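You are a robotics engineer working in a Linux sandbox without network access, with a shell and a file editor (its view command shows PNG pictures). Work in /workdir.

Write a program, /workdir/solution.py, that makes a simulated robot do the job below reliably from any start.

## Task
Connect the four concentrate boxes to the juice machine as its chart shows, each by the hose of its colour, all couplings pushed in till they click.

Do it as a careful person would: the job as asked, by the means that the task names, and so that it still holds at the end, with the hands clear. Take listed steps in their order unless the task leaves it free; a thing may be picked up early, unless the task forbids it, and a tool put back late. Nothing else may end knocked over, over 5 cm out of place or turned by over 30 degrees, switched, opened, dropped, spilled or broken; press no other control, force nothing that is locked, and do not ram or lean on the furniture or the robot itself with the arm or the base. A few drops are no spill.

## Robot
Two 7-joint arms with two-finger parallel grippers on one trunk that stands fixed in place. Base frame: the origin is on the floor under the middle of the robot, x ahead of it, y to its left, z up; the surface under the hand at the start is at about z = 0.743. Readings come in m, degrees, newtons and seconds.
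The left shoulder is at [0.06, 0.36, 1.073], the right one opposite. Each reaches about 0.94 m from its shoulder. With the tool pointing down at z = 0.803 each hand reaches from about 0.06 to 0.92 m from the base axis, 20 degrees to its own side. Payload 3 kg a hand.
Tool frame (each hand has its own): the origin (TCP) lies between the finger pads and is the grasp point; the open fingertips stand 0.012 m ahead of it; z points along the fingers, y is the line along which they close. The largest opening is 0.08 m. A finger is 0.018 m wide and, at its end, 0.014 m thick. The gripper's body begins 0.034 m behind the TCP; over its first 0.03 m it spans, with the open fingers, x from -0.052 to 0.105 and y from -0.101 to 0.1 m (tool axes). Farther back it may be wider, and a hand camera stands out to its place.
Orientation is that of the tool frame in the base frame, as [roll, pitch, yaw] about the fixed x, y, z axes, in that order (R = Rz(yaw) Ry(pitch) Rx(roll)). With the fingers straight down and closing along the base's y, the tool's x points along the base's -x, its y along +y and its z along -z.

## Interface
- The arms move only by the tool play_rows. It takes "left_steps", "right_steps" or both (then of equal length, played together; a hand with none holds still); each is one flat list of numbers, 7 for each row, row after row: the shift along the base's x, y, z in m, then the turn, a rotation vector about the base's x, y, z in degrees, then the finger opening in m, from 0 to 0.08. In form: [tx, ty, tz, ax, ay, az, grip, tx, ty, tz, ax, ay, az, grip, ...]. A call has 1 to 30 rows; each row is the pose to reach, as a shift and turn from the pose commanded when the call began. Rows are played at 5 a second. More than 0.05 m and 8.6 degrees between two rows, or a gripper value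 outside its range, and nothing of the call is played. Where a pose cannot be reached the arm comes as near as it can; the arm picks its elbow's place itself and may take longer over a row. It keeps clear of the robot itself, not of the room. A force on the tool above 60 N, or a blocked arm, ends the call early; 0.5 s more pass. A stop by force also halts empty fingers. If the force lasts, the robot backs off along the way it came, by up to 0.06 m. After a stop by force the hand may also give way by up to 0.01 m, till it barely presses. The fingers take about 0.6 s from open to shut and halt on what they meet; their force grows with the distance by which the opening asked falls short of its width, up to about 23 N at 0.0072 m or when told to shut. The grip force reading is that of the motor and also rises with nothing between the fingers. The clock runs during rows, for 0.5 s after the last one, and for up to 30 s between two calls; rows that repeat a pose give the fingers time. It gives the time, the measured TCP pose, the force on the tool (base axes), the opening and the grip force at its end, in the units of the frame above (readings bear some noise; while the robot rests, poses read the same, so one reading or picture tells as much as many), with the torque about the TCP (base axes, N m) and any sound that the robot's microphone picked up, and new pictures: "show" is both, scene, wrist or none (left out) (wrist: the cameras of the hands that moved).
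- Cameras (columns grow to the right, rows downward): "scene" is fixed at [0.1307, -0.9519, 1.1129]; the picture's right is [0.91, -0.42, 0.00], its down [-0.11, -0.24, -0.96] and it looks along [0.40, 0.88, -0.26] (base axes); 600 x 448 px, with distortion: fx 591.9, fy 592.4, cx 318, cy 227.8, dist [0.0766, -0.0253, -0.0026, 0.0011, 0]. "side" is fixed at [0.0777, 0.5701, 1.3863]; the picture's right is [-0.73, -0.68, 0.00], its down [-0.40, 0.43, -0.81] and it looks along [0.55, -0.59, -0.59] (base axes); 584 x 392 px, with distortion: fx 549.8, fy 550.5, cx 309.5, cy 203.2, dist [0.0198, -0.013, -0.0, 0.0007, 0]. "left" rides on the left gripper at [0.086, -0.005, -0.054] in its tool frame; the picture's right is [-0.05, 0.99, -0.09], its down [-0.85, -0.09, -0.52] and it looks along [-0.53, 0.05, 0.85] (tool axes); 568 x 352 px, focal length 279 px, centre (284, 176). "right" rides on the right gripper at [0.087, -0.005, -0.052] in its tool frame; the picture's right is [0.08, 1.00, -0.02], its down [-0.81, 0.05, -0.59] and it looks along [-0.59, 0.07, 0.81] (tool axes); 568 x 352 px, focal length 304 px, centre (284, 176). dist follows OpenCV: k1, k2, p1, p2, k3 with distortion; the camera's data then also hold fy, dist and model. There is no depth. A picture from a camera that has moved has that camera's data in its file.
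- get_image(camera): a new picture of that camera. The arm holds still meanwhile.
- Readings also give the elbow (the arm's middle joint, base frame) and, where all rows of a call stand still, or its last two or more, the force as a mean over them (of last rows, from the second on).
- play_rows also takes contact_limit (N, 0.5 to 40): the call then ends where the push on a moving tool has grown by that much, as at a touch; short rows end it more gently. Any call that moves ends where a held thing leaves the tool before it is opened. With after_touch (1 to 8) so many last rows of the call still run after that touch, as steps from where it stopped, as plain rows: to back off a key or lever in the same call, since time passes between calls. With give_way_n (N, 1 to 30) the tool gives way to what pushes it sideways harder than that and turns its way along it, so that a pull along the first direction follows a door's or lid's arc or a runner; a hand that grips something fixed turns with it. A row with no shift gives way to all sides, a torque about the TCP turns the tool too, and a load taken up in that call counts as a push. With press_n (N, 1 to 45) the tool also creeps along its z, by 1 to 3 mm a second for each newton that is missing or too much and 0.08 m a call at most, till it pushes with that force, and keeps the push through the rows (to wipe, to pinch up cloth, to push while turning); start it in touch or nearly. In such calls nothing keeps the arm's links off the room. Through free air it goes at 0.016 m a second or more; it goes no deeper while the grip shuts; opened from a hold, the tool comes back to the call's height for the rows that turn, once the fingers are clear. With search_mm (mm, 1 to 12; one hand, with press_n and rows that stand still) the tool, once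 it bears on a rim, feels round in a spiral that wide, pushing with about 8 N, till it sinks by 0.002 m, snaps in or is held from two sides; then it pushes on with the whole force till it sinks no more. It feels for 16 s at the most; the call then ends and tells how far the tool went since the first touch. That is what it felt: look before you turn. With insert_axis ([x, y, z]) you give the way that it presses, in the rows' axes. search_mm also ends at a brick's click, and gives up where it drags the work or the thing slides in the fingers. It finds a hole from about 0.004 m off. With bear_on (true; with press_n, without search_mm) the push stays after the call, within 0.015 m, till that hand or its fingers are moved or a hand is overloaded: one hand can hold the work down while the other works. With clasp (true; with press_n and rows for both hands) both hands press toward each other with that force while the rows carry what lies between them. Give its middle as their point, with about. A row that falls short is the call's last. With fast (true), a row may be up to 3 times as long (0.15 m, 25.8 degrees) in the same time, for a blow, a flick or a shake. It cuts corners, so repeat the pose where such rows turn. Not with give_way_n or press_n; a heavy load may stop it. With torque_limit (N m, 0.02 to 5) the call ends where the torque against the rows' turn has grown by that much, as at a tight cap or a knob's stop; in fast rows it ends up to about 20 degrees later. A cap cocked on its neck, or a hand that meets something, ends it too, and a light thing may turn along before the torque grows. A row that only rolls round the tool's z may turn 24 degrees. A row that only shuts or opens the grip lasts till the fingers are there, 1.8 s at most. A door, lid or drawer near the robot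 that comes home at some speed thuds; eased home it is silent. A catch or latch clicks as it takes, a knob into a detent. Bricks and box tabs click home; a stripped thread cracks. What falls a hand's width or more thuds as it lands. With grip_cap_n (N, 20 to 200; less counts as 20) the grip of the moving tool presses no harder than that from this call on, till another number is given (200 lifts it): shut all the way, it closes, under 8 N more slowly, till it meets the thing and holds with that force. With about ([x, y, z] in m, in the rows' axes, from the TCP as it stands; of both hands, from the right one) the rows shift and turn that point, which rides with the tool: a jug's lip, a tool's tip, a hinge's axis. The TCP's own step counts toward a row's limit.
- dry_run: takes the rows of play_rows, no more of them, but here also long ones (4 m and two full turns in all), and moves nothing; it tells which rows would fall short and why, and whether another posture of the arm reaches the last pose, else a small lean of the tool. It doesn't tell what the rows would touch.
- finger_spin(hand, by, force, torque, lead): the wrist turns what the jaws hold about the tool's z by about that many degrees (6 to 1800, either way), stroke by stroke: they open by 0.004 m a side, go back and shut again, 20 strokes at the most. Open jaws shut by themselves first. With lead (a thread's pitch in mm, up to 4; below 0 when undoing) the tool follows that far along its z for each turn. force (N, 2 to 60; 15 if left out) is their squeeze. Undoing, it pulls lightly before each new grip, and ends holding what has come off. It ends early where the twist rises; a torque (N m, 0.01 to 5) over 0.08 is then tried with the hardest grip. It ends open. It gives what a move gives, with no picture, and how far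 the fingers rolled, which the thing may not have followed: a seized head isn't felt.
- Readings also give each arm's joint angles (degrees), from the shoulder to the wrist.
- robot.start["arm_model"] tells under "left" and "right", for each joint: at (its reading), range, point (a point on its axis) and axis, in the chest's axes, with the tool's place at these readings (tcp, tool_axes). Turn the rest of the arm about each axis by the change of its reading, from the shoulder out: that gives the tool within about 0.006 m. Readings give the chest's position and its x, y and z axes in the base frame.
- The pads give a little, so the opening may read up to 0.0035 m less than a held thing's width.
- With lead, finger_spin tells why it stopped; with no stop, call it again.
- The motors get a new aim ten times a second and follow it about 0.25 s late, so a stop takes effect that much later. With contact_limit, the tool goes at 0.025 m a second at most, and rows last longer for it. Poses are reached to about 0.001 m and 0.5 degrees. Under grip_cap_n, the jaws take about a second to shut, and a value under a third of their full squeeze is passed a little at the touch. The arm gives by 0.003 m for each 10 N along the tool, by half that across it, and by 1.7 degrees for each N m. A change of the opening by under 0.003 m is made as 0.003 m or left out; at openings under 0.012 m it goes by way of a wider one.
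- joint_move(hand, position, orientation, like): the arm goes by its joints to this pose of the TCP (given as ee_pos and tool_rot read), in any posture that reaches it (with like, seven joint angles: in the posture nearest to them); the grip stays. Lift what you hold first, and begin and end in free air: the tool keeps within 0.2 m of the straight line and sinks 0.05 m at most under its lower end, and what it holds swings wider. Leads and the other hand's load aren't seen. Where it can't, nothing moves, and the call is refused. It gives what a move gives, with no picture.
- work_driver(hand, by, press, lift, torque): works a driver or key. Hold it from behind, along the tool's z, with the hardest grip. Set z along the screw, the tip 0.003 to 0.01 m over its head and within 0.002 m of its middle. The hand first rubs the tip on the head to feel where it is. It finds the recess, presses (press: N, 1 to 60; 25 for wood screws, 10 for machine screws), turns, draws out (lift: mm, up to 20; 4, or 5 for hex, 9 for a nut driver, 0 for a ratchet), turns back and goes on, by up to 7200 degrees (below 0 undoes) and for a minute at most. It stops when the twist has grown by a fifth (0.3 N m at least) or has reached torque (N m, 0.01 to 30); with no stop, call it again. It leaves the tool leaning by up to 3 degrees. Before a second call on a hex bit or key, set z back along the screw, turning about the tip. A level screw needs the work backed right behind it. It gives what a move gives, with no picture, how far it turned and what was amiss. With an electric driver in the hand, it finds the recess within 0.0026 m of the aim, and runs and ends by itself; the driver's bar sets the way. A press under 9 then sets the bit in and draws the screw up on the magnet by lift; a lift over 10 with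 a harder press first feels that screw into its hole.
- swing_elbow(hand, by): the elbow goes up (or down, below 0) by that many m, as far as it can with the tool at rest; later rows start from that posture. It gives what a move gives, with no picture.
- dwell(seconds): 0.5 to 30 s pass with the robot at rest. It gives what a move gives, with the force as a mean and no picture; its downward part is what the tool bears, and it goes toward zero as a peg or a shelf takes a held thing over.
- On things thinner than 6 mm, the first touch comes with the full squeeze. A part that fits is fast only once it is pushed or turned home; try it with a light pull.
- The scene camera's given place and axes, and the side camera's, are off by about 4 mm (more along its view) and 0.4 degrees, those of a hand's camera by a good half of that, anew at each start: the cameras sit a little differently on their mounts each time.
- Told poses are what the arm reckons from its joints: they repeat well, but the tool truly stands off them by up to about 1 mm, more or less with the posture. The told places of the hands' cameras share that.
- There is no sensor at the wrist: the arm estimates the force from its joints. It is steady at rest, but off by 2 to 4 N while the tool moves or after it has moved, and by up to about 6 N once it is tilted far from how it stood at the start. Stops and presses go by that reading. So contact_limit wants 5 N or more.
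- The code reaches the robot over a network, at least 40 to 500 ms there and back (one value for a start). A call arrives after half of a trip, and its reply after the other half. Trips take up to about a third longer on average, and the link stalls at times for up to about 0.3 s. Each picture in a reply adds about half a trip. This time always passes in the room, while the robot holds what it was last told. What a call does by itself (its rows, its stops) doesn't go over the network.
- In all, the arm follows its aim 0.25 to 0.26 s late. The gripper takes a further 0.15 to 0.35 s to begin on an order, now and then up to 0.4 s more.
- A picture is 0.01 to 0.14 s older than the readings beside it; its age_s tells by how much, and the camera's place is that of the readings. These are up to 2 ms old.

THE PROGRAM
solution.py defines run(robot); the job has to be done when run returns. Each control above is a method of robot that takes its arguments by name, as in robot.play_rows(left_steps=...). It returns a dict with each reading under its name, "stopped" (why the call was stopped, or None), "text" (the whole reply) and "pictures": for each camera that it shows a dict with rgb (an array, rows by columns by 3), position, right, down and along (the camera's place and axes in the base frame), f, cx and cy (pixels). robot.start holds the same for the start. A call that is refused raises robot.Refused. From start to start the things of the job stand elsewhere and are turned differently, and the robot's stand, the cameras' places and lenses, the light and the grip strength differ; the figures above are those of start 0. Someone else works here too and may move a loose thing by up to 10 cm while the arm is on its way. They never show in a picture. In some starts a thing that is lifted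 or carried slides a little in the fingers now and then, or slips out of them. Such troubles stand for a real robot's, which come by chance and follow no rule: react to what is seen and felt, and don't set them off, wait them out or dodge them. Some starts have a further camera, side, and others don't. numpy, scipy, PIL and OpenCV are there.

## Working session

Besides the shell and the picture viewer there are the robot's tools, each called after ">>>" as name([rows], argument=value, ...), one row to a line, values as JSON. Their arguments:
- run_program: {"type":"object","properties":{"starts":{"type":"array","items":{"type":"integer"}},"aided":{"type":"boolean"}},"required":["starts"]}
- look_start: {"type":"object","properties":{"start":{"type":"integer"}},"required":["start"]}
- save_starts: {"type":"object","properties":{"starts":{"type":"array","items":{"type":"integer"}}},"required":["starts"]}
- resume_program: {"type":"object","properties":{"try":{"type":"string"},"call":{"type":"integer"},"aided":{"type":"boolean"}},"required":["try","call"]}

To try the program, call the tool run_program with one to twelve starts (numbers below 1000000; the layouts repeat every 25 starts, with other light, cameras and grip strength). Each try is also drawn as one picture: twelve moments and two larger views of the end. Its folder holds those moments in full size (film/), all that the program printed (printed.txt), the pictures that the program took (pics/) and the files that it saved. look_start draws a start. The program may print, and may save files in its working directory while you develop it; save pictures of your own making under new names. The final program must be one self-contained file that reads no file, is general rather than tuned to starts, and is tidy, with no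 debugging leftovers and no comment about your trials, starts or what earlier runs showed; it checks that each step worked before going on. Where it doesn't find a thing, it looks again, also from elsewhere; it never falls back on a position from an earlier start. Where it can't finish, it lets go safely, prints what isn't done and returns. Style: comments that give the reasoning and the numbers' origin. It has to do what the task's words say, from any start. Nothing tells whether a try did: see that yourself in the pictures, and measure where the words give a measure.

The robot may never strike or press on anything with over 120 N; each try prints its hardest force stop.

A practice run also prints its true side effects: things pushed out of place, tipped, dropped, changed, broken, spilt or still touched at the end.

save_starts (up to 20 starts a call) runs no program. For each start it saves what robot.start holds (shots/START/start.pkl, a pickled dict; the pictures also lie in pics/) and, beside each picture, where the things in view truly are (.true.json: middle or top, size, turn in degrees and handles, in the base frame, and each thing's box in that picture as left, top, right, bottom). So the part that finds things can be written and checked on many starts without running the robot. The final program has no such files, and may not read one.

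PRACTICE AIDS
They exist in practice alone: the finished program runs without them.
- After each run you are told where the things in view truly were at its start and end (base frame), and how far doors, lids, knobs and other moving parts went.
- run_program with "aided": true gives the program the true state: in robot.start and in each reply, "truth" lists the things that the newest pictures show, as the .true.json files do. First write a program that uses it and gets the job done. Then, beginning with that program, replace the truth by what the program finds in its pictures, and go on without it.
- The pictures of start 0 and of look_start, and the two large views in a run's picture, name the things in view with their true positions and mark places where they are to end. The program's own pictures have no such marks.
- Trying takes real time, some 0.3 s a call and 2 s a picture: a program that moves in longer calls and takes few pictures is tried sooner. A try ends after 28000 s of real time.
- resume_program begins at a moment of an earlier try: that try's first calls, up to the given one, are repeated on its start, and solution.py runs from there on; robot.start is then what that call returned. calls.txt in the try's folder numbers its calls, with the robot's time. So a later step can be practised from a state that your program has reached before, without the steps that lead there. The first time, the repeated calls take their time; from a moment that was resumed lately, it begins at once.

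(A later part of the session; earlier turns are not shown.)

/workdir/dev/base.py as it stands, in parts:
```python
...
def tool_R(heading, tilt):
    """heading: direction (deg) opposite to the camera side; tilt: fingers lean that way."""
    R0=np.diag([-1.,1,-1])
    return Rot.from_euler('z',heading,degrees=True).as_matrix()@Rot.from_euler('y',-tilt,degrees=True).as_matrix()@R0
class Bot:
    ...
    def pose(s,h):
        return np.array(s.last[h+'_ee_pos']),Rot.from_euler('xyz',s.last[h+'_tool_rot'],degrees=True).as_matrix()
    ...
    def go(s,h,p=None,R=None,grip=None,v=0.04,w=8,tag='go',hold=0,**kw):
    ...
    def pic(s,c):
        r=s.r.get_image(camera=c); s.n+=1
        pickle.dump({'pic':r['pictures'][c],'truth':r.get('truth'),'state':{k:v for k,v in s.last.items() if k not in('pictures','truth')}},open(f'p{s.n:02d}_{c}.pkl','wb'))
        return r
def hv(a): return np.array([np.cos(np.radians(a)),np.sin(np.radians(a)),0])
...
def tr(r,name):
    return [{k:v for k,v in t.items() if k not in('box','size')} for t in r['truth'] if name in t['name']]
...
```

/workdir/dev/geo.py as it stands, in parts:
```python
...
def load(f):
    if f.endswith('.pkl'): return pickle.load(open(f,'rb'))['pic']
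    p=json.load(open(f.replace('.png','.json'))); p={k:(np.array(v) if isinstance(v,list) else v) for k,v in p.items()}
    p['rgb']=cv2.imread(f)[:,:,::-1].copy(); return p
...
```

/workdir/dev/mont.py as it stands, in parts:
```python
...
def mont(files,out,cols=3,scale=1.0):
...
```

View /workdir/view/a.png

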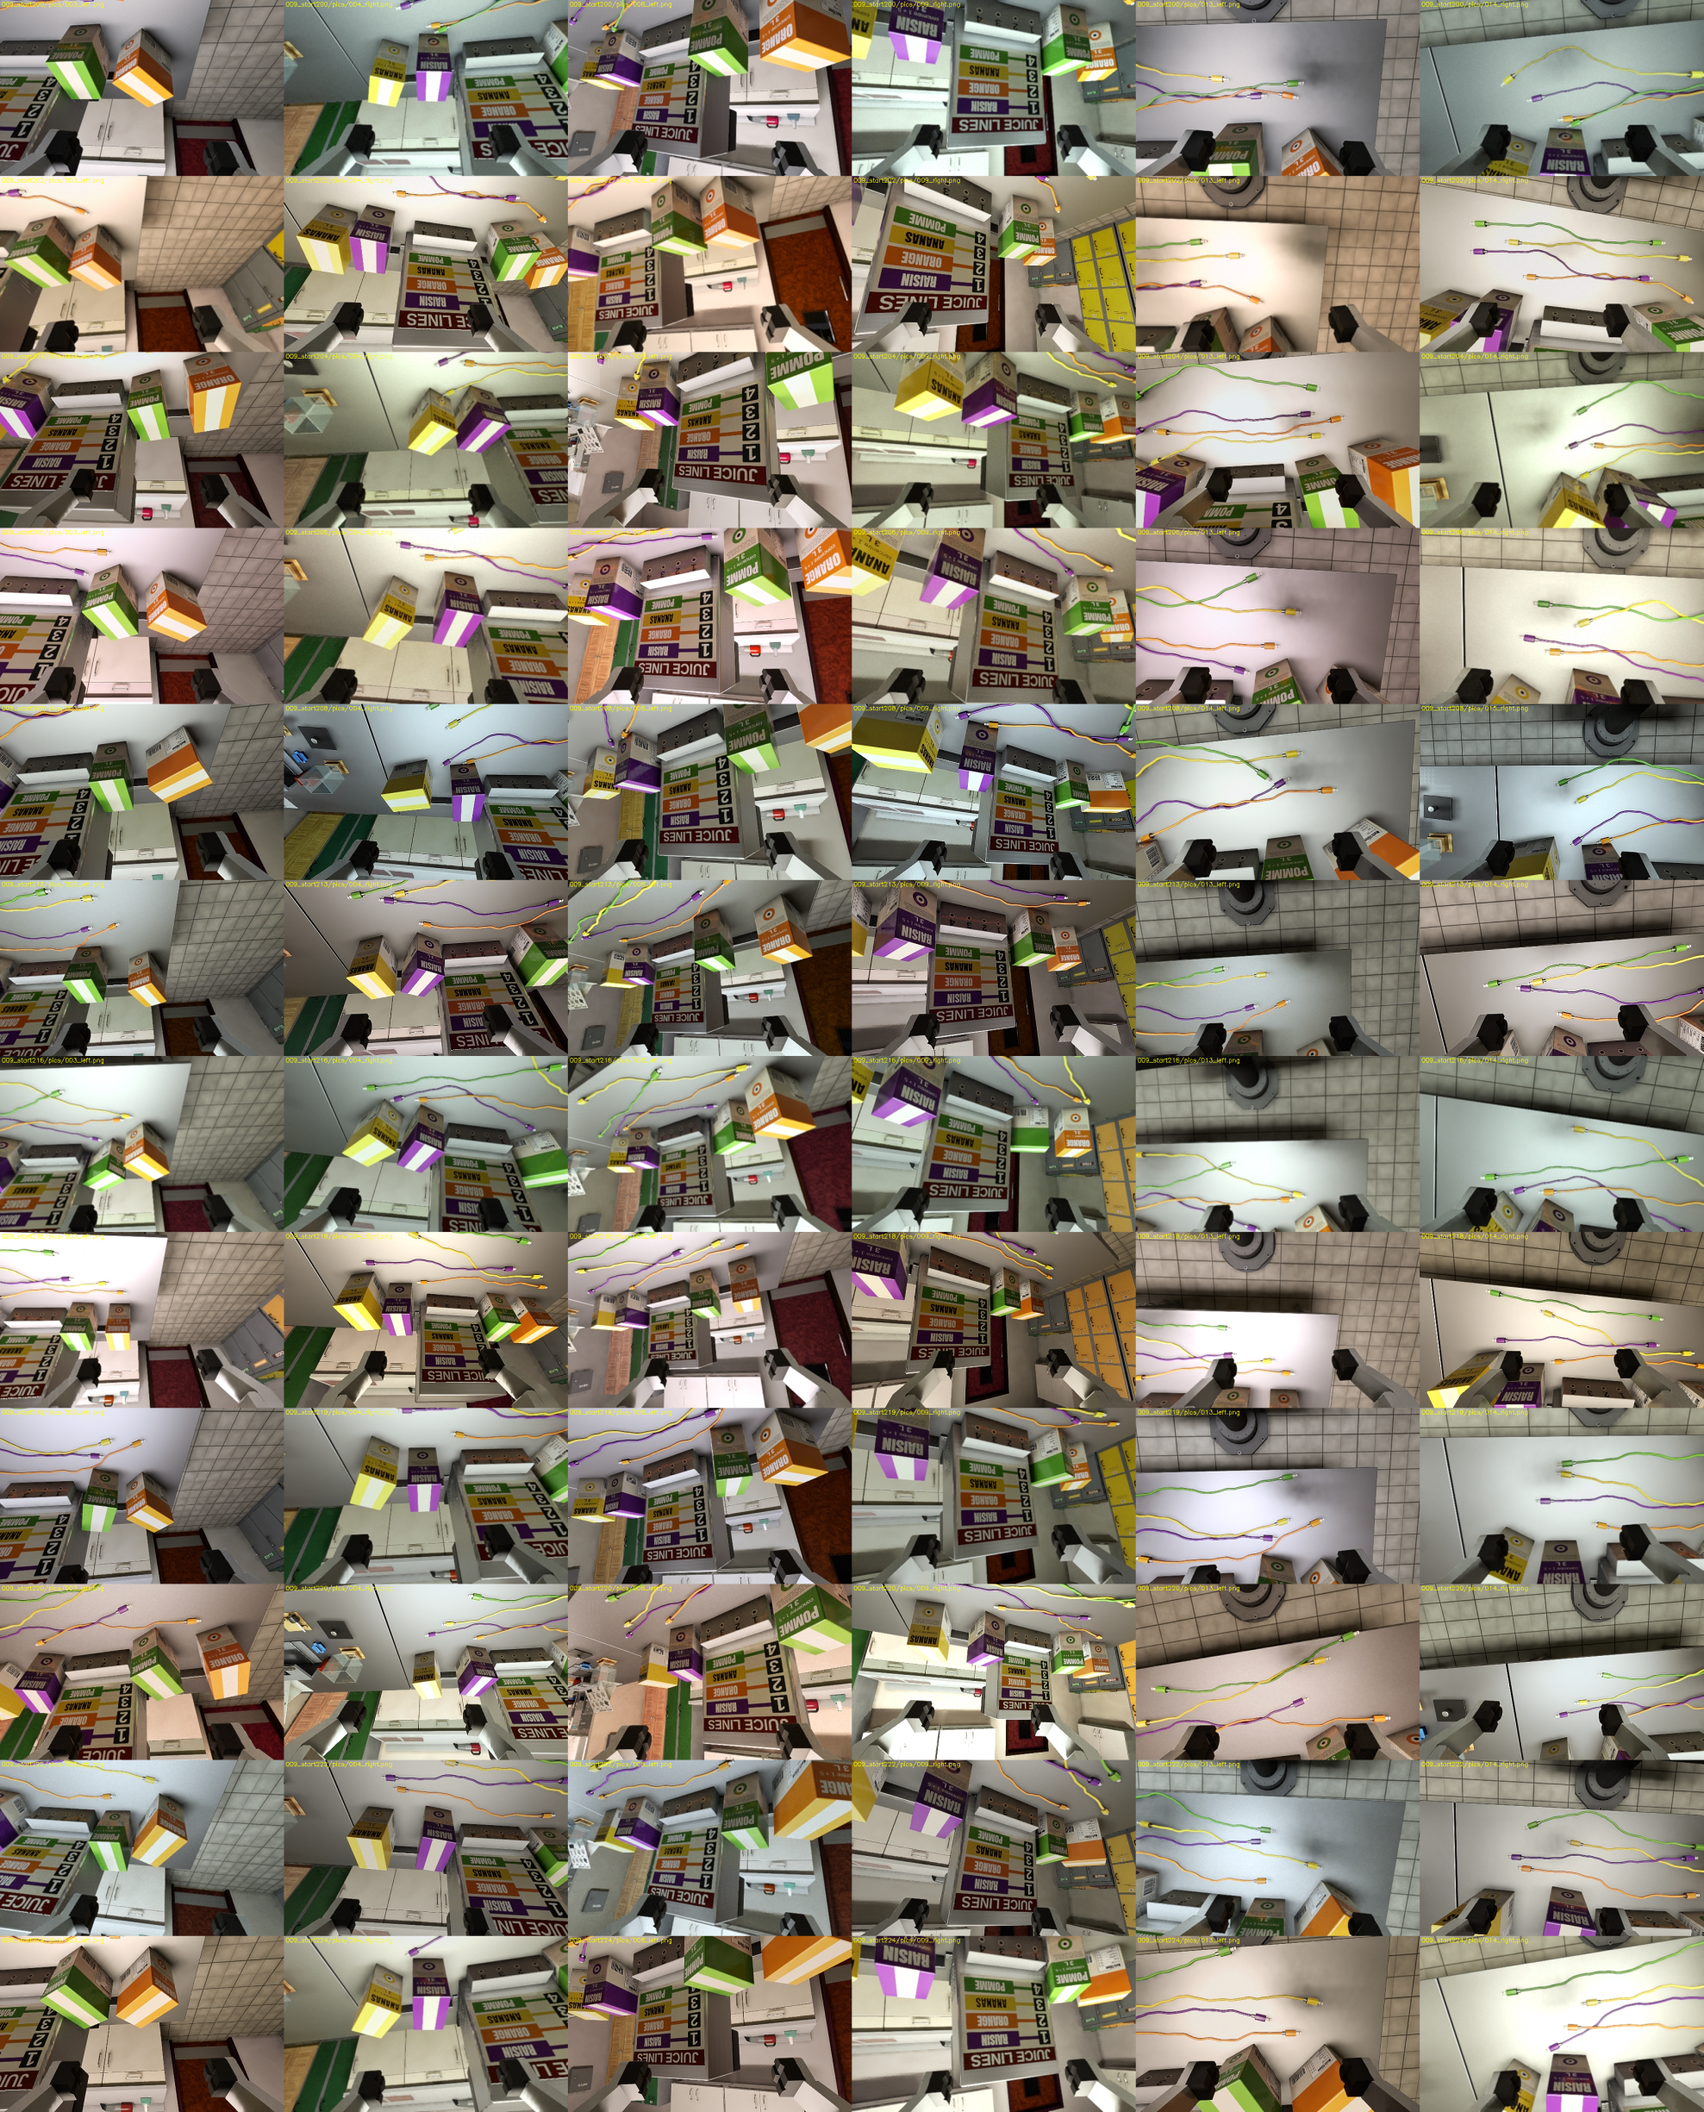

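```bash
cd /workdir && ls && cat dev/base.py && cat dev/geo.py && cat dev/stats.py && cat solution.py | tail -40
```

```text
dev
pics
runs
shots
solution.py
start0
view
import numpy as np, pickle, time
from scipy.spatial.transform import Rotation as Rot
def tool_R(heading, tilt):
    """heading: direction (deg) opposite to the camera side; tilt: fingers lean that way."""
    R0=np.diag([-1.,1,-1])
    return Rot.from_euler('z',heading,degrees=True).as_matrix()@Rot.from_euler('y',-tilt,degrees=True).as_matrix()@R0
class Bot:
    def __init__(s,robot):
        s.r=robot; s.last=robot.start; s.grip={h:robot.start[h+'_finger_gap'] for h in('left','right')}; s.n=0
        for h in s.grip:
            if robot.start[h+'_grasp_force']>5: s.grip[h]=0
            s.grip[h]=min(.08,max(0,s.grip[h]))
    def pose(s,h):
        return np.array(s.last[h+'_ee_pos']),Rot.from_euler('xyz',s.last[h+'_tool_rot'],degrees=True).as_matrix()
    def rep(s,h,tag=''):
        l=s.last
        extra=[x for x in l['text'].split('\n') if not x.startswith(('left','right','chest','clock','pictures','truth','stopped'))]
        print(tag,'t',l['clock'],l[h+'_ee_pos'],l[h+'_tool_rot'],'F',l[h+'_force'],'T',l[h+'_torque'],'gap',l[h+'_finger_gap'],l[h+'_grasp_force'],'stop',(l['stopped'] or '')[:70],extra)
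    def go(s,h,p=None,R=None,grip=None,v=0.04,w=8,tag='go',hold=0,**kw):
        p0,R0=s.pose(h)
        if p is None:p=p0
        if R is None:R=R0
        if grip is not None:s.grip[h]=grip
        d=np.array(p)-p0; rv=Rot.from_matrix(R@R0.T).as_rotvec(degrees=True)
        n=int(max(1,np.ceil(np.linalg.norm(d)/v),np.ceil(np.linalg.norm(rv)/w)))
        rows=[]
        for i in list(range(1,n+1))+[n]*hold: rows+=[*(d*i/n),*(rv*i/n),s.grip[h]]
        s.last=s.r.play_rows(**{h+'_steps':[float(x) for x in rows]},**kw)
        s.rep(h,tag); return s.last
    def pic(s,c):
        r=s.r.get_image(camera=c); s.n+=1
        pickle.dump({'pic':r['pictures'][c],'truth':r.get('truth'),'state':{k:v for k,v in s.last.items() if k not in('pictures','truth')}},open(f'p{s.n:02d}_{c}.pkl','wb'))
        return r
def hv(a): return np.array([np.cos(np.radians(a)),np.sin(np.radians(a)),0])
Z=np.array([0,0,1.])
def tr(r,name):
    return [{k:v for k,v in t.items() if k not in('box','size')} for t in r['truth'] if name in t['name']]
import sys
sys.stdout=open('log.txt','w',buffering=1)
import numpy as np, cv2, pickle, json
def load(f):
    if f.endswith('.pkl'): return pickle.load(open(f,'rb'))['pic']
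    p=json.load(open(f.replace('.png','.json'))); p={k:(np.array(v) if isinstance(v,list) else v) for k,v in p.items()}
    p['rgb']=cv2.imread(f)[:,:,::-1].copy(); return p
def Rc(p): return np.array([p['right'],p['down'],p['along']])
def proj(p,X):
    q=(np.asarray(X)-p['position'])@Rc(p).T
    x=q[...,0]/q[...,2];y=q[...,1]/q[...,2]
    if 'dist' in p:
        k1,k2,p1,p2,k3=p['dist'];r=x*x+y*y;k=1+k1*r+k2*r*r+k3*r**3
        x,y=x*k+2*p1*x*y+p2*(r+2*x*x),y*k+p1*(r+2*y*y)+2*p2*x*y
    return np.stack([x*p['f']+p['cx'],y*p.get('fy',p['f'])+p['cy']],-1)
def ray(p,uv):
    d=np.array([(uv[0]-p['cx'])/p['f'],(uv[1]-p['cy'])/p.get('fy',p['f']),1])@Rc(p); return d/np.linalg.norm(d)
def tri(obs):
    A=0;b=0
    for p,uv in obs:
        d=ray(p,uv);M=np.eye(3)-np.outer(d,d);A=A+M;b=b+M@p['position']
    X=np.linalg.solve(A,b); return X,[np.round(proj(p,X)-uv,1) for p,uv in obs]
def onz(p,uv,z):
    d=ray(p,uv);return p['position']+d*(z-p['position'][2])/d[2]
def rect(p,o,u,v,ur,vr,res,grid=None):
    a,b=np.meshgrid(np.arange(*ur,res),np.arange(*vr,res))
    X=np.array(o)+a[...,None]*np.array(u)+b[...,None]*np.array(v)
    m=proj(p,X).astype(np.float32)
    im=cv2.remap(p['rgb'],m[...,0],m[...,1],cv2.INTER_CUBIC)[:,:,::-1].copy()
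    if grid:
        for t in np.arange(np.ceil(ur[0]/grid),ur[1]/grid):
            for s in np.arange(np.ceil(vr[0]/grid),vr[1]/grid):
                cv2.circle(im,(int(round((t*grid-ur[0])/res)),int(round((s*grid-vr[0])/res))),2 if t==0 or s==0 else 1,(0,0,255) if t==0 or s==0 else (255,255,0),-1)
    return im
import json,glob,pickle,sys
import numpy as np
def truth(s):
    T={}
    for f in glob.glob(f'shots/{s}/pics/*.true.json'):
        for t in json.load(open(f))['things']:
            T[(t['name'],tuple(t.get('centre',t.get('top',()))))]=t
    return [T[k] for k in sorted(T)]
if __name__=='__main__':
  for s in sorted(int(x.split('/')[1]) for x in glob.glob('shots/*')):
    T=truth(s)
    d=pickle.load(open(f'shots/{s}/start.pkl','rb'))
    print('==',s,d['left_ee_pos'],d['left_tool_rot'],d['right_ee_pos'],d['right_tool_rot'],d['chest position'],[(c,p['f'],p['rgb'].shape) for c,p in d['pictures'].items() if c in('left','right')])
    for t in T:
        if 'hose' in t['name']: continue
        print('  ',t['name'][:18].ljust(18),t.get('centre'),t.get('size'),t.get('yaw'),t.get('tilt'),t.get('foot_top_z'))
            if robot.start[h+'_grasp_force']>5: s.grip[h]=0
            s.grip[h]=min(.08,max(0,s.grip[h]))
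    def pose(s,h):
        return np.array(s.last[h+'_ee_pos']),Rot.from_euler('xyz',s.last[h+'_tool_rot'],degrees=True).as_matrix()
    def rep(s,h,tag=''):
        l=s.last
        extra=[x for x in l['text'].split('\n') if not x.startswith(('left','right','chest','clock','pictures','truth','stopped'))]
        print(tag,'t',l['clock'],l[h+'_ee_pos'],l[h+'_tool_rot'],'F',l[h+'_force'],'T',l[h+'_torque'],'gap',l[h+'_finger_gap'],l[h+'_grasp_force'],'stop',(l['stopped'] or '')[:70],extra)
    def go(s,h,p=None,R=None,grip=None,v=0.04,w=8,tag='go',hold=0,**kw):
        p0,R0=s.pose(h)
        if p is None:p=p0
        if R is None:R=R0
        if grip is not None:s.grip[h]=grip
        d=np.array(p)-p0; rv=Rot.from_matrix(R@R0.T).as_rotvec(degrees=True)
        n=int(max(1,np.ceil(np.linalg.norm(d)/v),np.ceil(np.linalg.norm(rv)/w)))
        rows=[]
        for i in list(range(1,n+1))+[n]*hold: rows+=[*(d*i/n),*(rv*i/n),s.grip[h]]
        s.last=s.r.play_rows(**{h+'_steps':[float(x) for x in rows]},**kw)
        s.rep(h,tag); return s.last
    def pic(s,c):
        r=s.r.get_image(camera=c); s.n+=1
        pickle.dump({'pic':r['pictures'][c],'truth':r.get('truth'),'state':{k:v for k,v in s.last.items() if k not in('pictures','truth')}},open(f'p{s.n:02d}_{c}.pkl','wb'))
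        return r
def hv(a): return np.array([np.cos(np.radians(a)),np.sin(np.radians(a)),0])
Z=np.array([0,0,1.])
def tr(r,name):
    return [{k:v for k,v in t.items() if k not in('box','size')} for t in r['truth'] if name in t['name']]
import sys
sys.stdout=open('log.txt','w',buffering=1)
def run(robot):
    b=Bot(robot)
    for h,s in(('left',1),('right',-1)): b.go(h,[.48,s*.33,1.2],tool_R(0,15))
    b.pic('left');b.pic('right')
    for h,s in(('left',1),('right',-1)): b.go(h,[.45,s*.24,1.12],tool_R(-s*25,40))
    b.pic('left');b.pic('right')
    for h,s in(('left',1),('right',-1)): b.go(h,[.52,s*.27-.05,1.1],tool_R(0,-25))
    b.pic('left');b.pic('right');b.pic('scene')
    t=time.time()
    print(robot.dry_run(left_steps=[0,0,-.2,0,-20,0,.08, 0,-.1,-.3,0,0,100,.08,0,-.1,-.3,0,0,170,.08,.5,0,-.2,0,0,0,.08]),time.time()-t)
    print(robot.dry_run(left_steps=[0,0,-.2,0,-20,0,.08]),time.time()-t)
```

```bash
cd /workdir && ls runs && ls runs/009_start200 && ls view | head -80 && cat dev/mont.py dev/plan_view.py
```

```text
002_start8
004_start3
005_start3
006_start103
006_start128
006_start28
006_start3
006_start53
006_start78
007_start103
007_start153
007_start28
007_start3
007_start53
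007_start78
008_start103
008_start153
008_start28
008_start3
008_start53
009_start200
009_start202
009_start204
009_start206
009_start208
009_start213
009_start216
009_start218
009_start219
009_start220
009_start222
009_start224
calls.txt
film
film.png
log.txt
p01_left.pkl
p02_right.pkl
p03_left.pkl
p04_right.pkl
p05_left.pkl
p06_right.pkl
p07_scene.pkl
pics
printed.txt
solution.py
a.png
b.png
c.png
import sys,cv2,numpy as np
def mont(files,out,cols=3,scale=1.0):
    ims=[cv2.imread(f) if isinstance(f,str) else f for f in files]
    h=max(i.shape[0] for i in ims);w=max(i.shape[1] for i in ims)
    rows=(len(ims)+cols-1)//cols
    M=np.zeros((rows*h,cols*w,3),np.uint8)
    for k,i in enumerate(ims):
        M[(k//cols)*h:(k//cols)*h+i.shape[0],(k%cols)*w:(k%cols)*w+i.shape[1]]=i
        if isinstance(files[k],str): cv2.putText(M,'/'.join(files[k].split('/')[-3:]),((k%cols)*w+3,(k//cols)*h+12),0,0.4,(0,255,255),1)
    if scale!=1: M=cv2.resize(M,None,fx=scale,fy=scale,interpolation=cv2.INTER_CUBIC if scale>1 else cv2.INTER_AREA)
    cv2.imwrite(out,M)
if __name__=='__main__':
    mont(sys.argv[4:],sys.argv[1],int(sys.argv[2]),float(sys.argv[3]))
import sys; sys.path.insert(0,'dev')
from stats import truth
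import numpy as np, cv2, glob
from mont import mont
col={'apple':(0,200,0),'green':(0,200,0),'grape':(200,0,160),'purple':(200,0,160),'orange':(0,130,255),'pineapple':(0,220,220),'yellow':(0,220,220)}
ims=[]
for s in sorted(int(x.split('/')[1]) for x in glob.glob('shots/*')):
    im=np.full((200,380,3),255,np.uint8); k=260
    P=lambda p:(int(190-p[1]*k),int(200-(p[0]-0.25)*k))
    for t in truth(s):
        c=col.get(t['name'].split()[0])
        if c is None: print(s,t); continue
        if 'box' in t['name']:
            a=np.radians(t['yaw']);u=np.array([np.cos(a),np.sin(a)]);v=np.array([-u[1],u[0]]);C=np.array(t['centre'][:2])
            cv2.fillPoly(im,[np.array([P(C+i*u*t['size'][0]/2+j*v*t['size'][1]/2) for i,j in((1,1),(1,-1),(-1,-1),(-1,1))])],c)
            cv2.line(im,P(C-v*.08),P(C-v*.14),(0,0,0),2)
            if t['size']!=[0.105,0.16,0.19]: print(s,t['size'])
        elif 'coupling' in t['name']: cv2.circle(im,P(t['centre']),4,c,-1)
        else:
            cs=t['corners']; 
            for q in cs: cv2.line(im,P(q),P(t['centre']),c,1)
    cv2.putText(im,str(s),(3,15),0,0.5,(0,0,0)); cv2.rectangle(im,(0,0),(379,199),(0,0,0))
    ims.append(im)
mont(ims,'view/a.png',5)
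```

```bash
cd /workdir && cat > dev/t1.py <<'E'
import sys; sys.path.insert(0,'dev')
from geo import *; from mont import mont
ims=[]
for s in (200,206,208):
    for k in ('p01_left','p02_right','p03_left','p04_right','p05_left','p06_right'):
        ims.append(load(f'runs/009_start{s}/{k}.pkl')['rgb'][::-1,::-1,::-1].copy())
mont(ims,'view/b.png',4,0.85)
E
python3 dev/t1.py; python3 dev/plan_view.py
```

```text
(no output)
```

View /workdir/view/b.png

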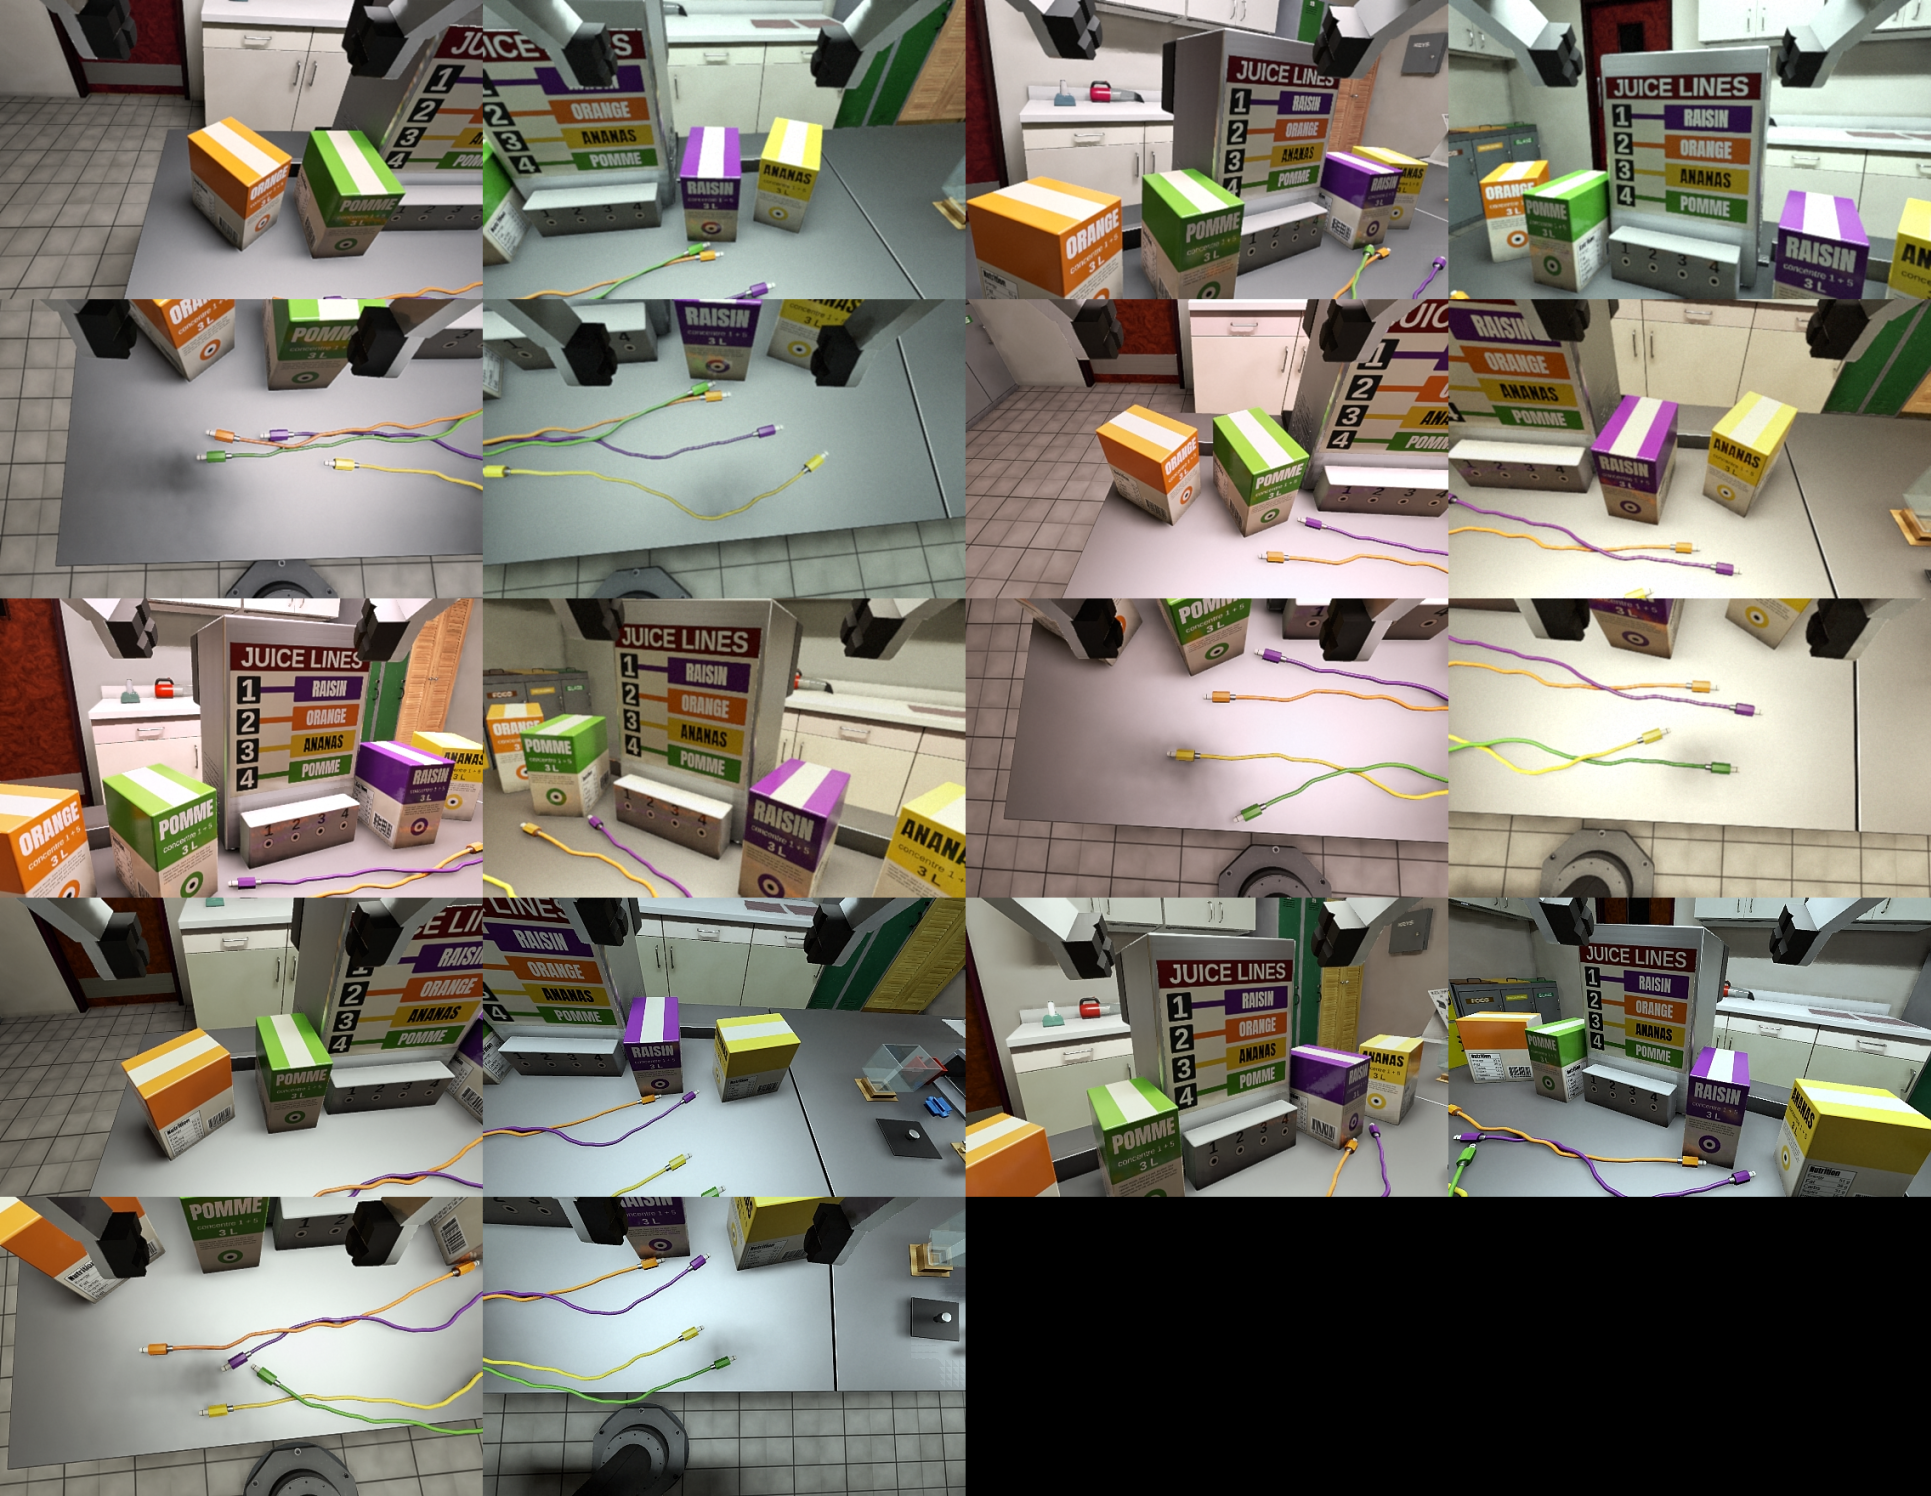

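View /workdir/view/a.png

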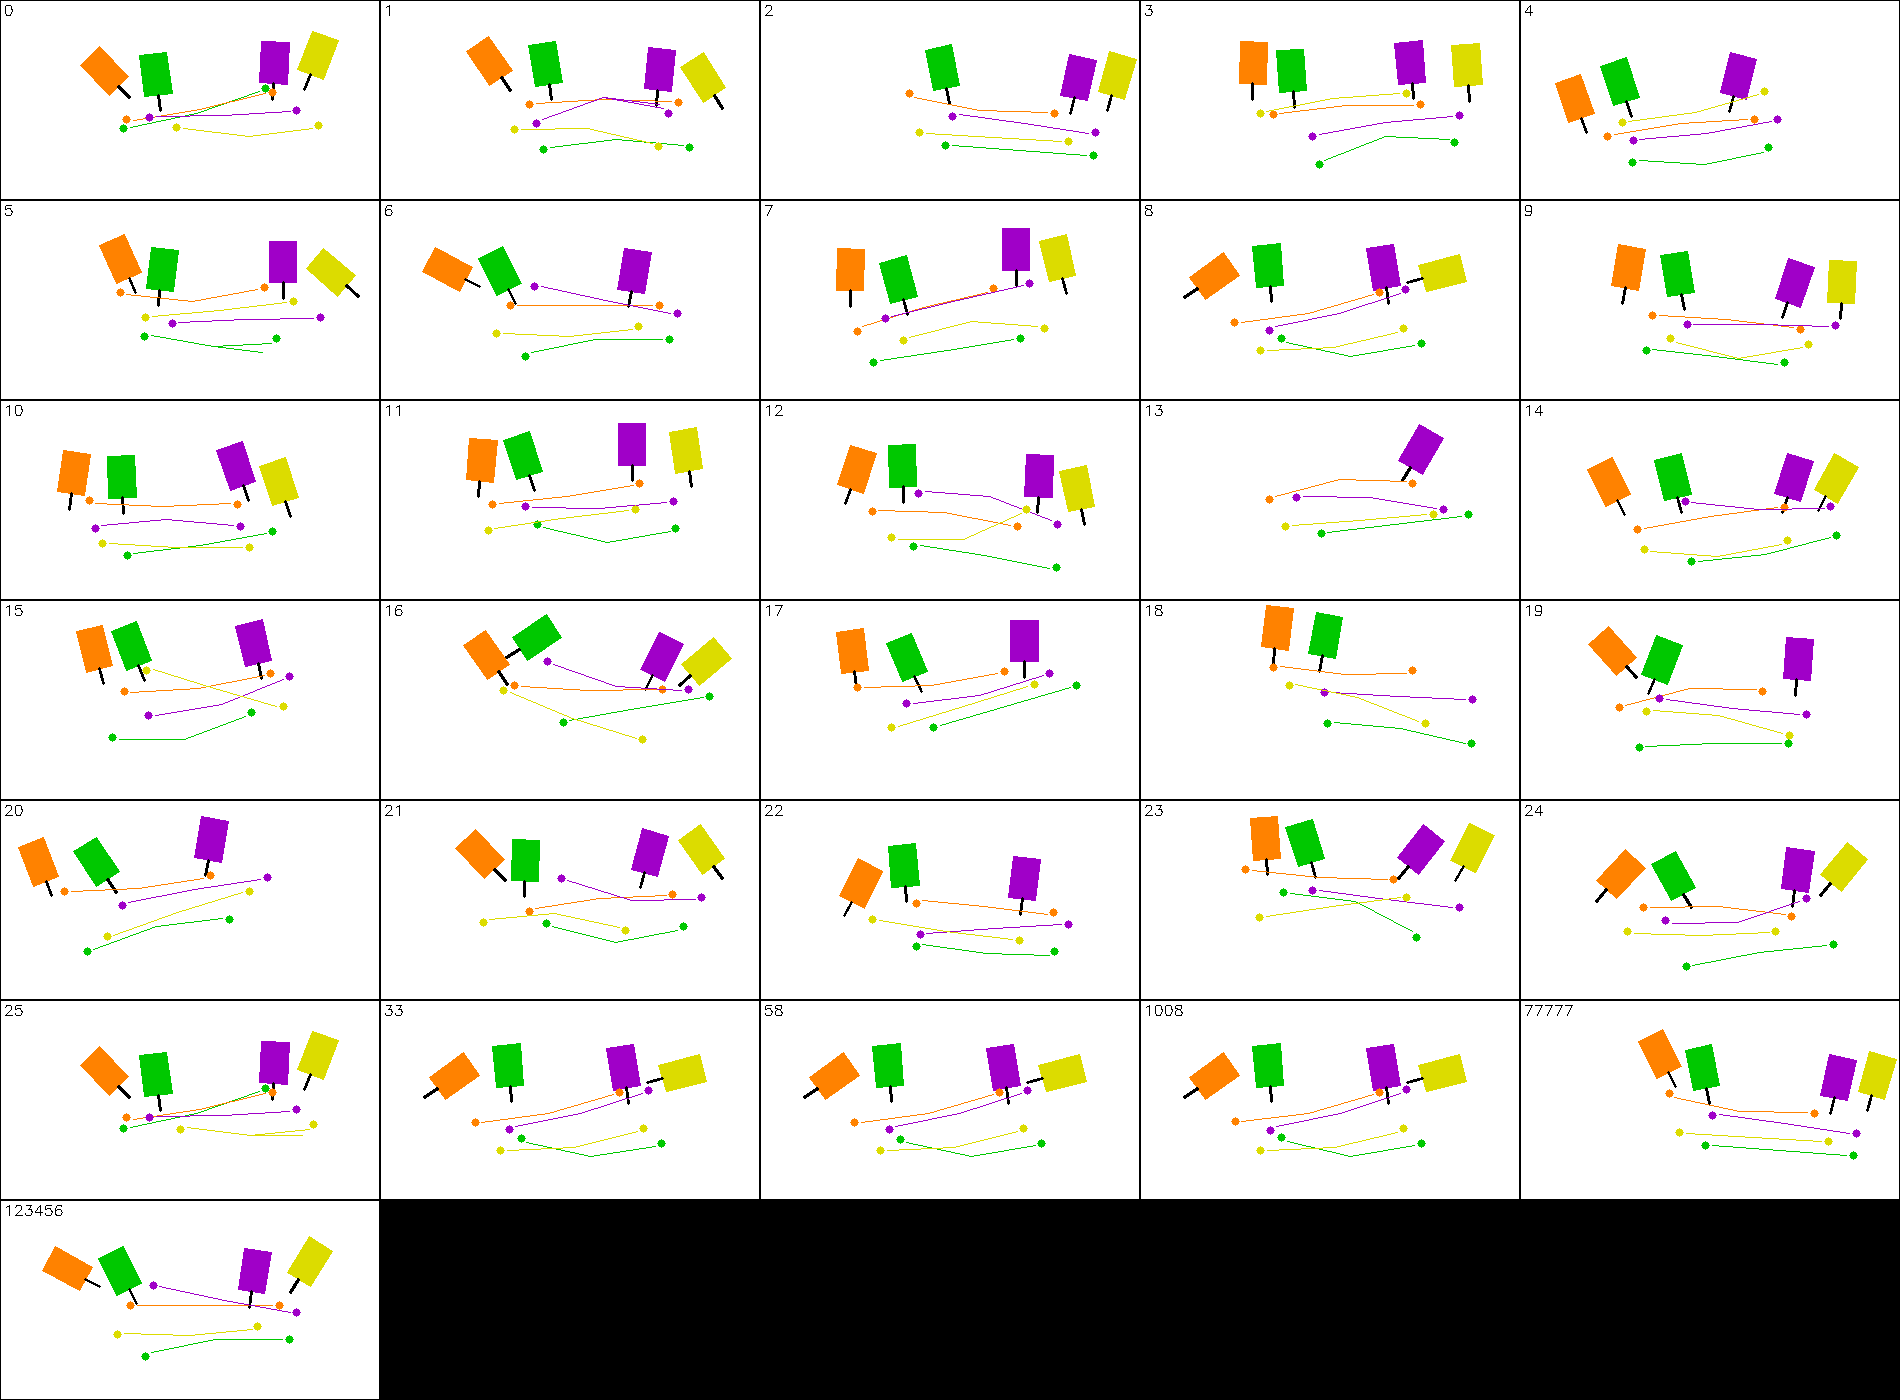

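View /workdir/start0/pics/000_scene.png

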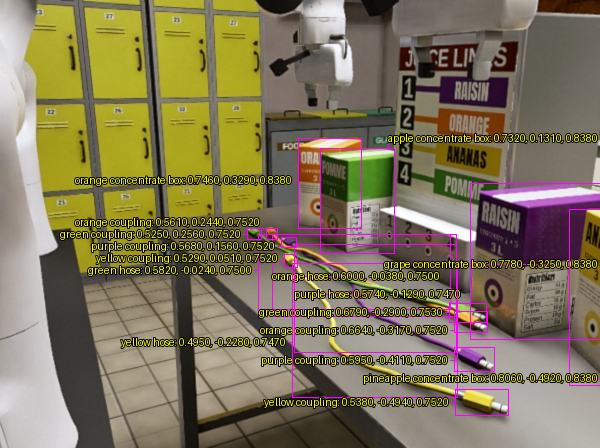

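```bash
cd /workdir && cat dev/base.py > solution.py && cat >> solution.py <<'E'
def run(robot):
    b=Bot(robot); h='right'
    b.go(h,[.55,-.45,1.15],tool_R(0,10))
    r=b.pic(h); t=tr(r,'pineapple')[0]; print(t)
    c=np.array(t['centre']); hd=t['yaw']+90
    hd=(hd+90)%180-90
    top=c+.095*Z
    b.go(h,top+.04*Z,tool_R(hd+90,0),grip=.08)
    b.go(h,top,contact_limit=6)
    b.go(h,hold=6,press_n=40,tag='press')
    p,R=b.pose(h)
    for k in (1,2,3):
        b.go(h,p-hv(hd)*.012*k,v=.004,press_n=40,tag='drag')
    print(tr(b.pic(h),'pineapple'))
    for k in (1,2,3):
        b.go(h,None,tool_R(hd+90-8*k,0),w=3,press_n=40,tag='turn')
    print(tr(b.pic(h),'pineapple'))
    b.go(h,b.pose(h)[0]+.05*Z)
E
```

```text
(no output)
```

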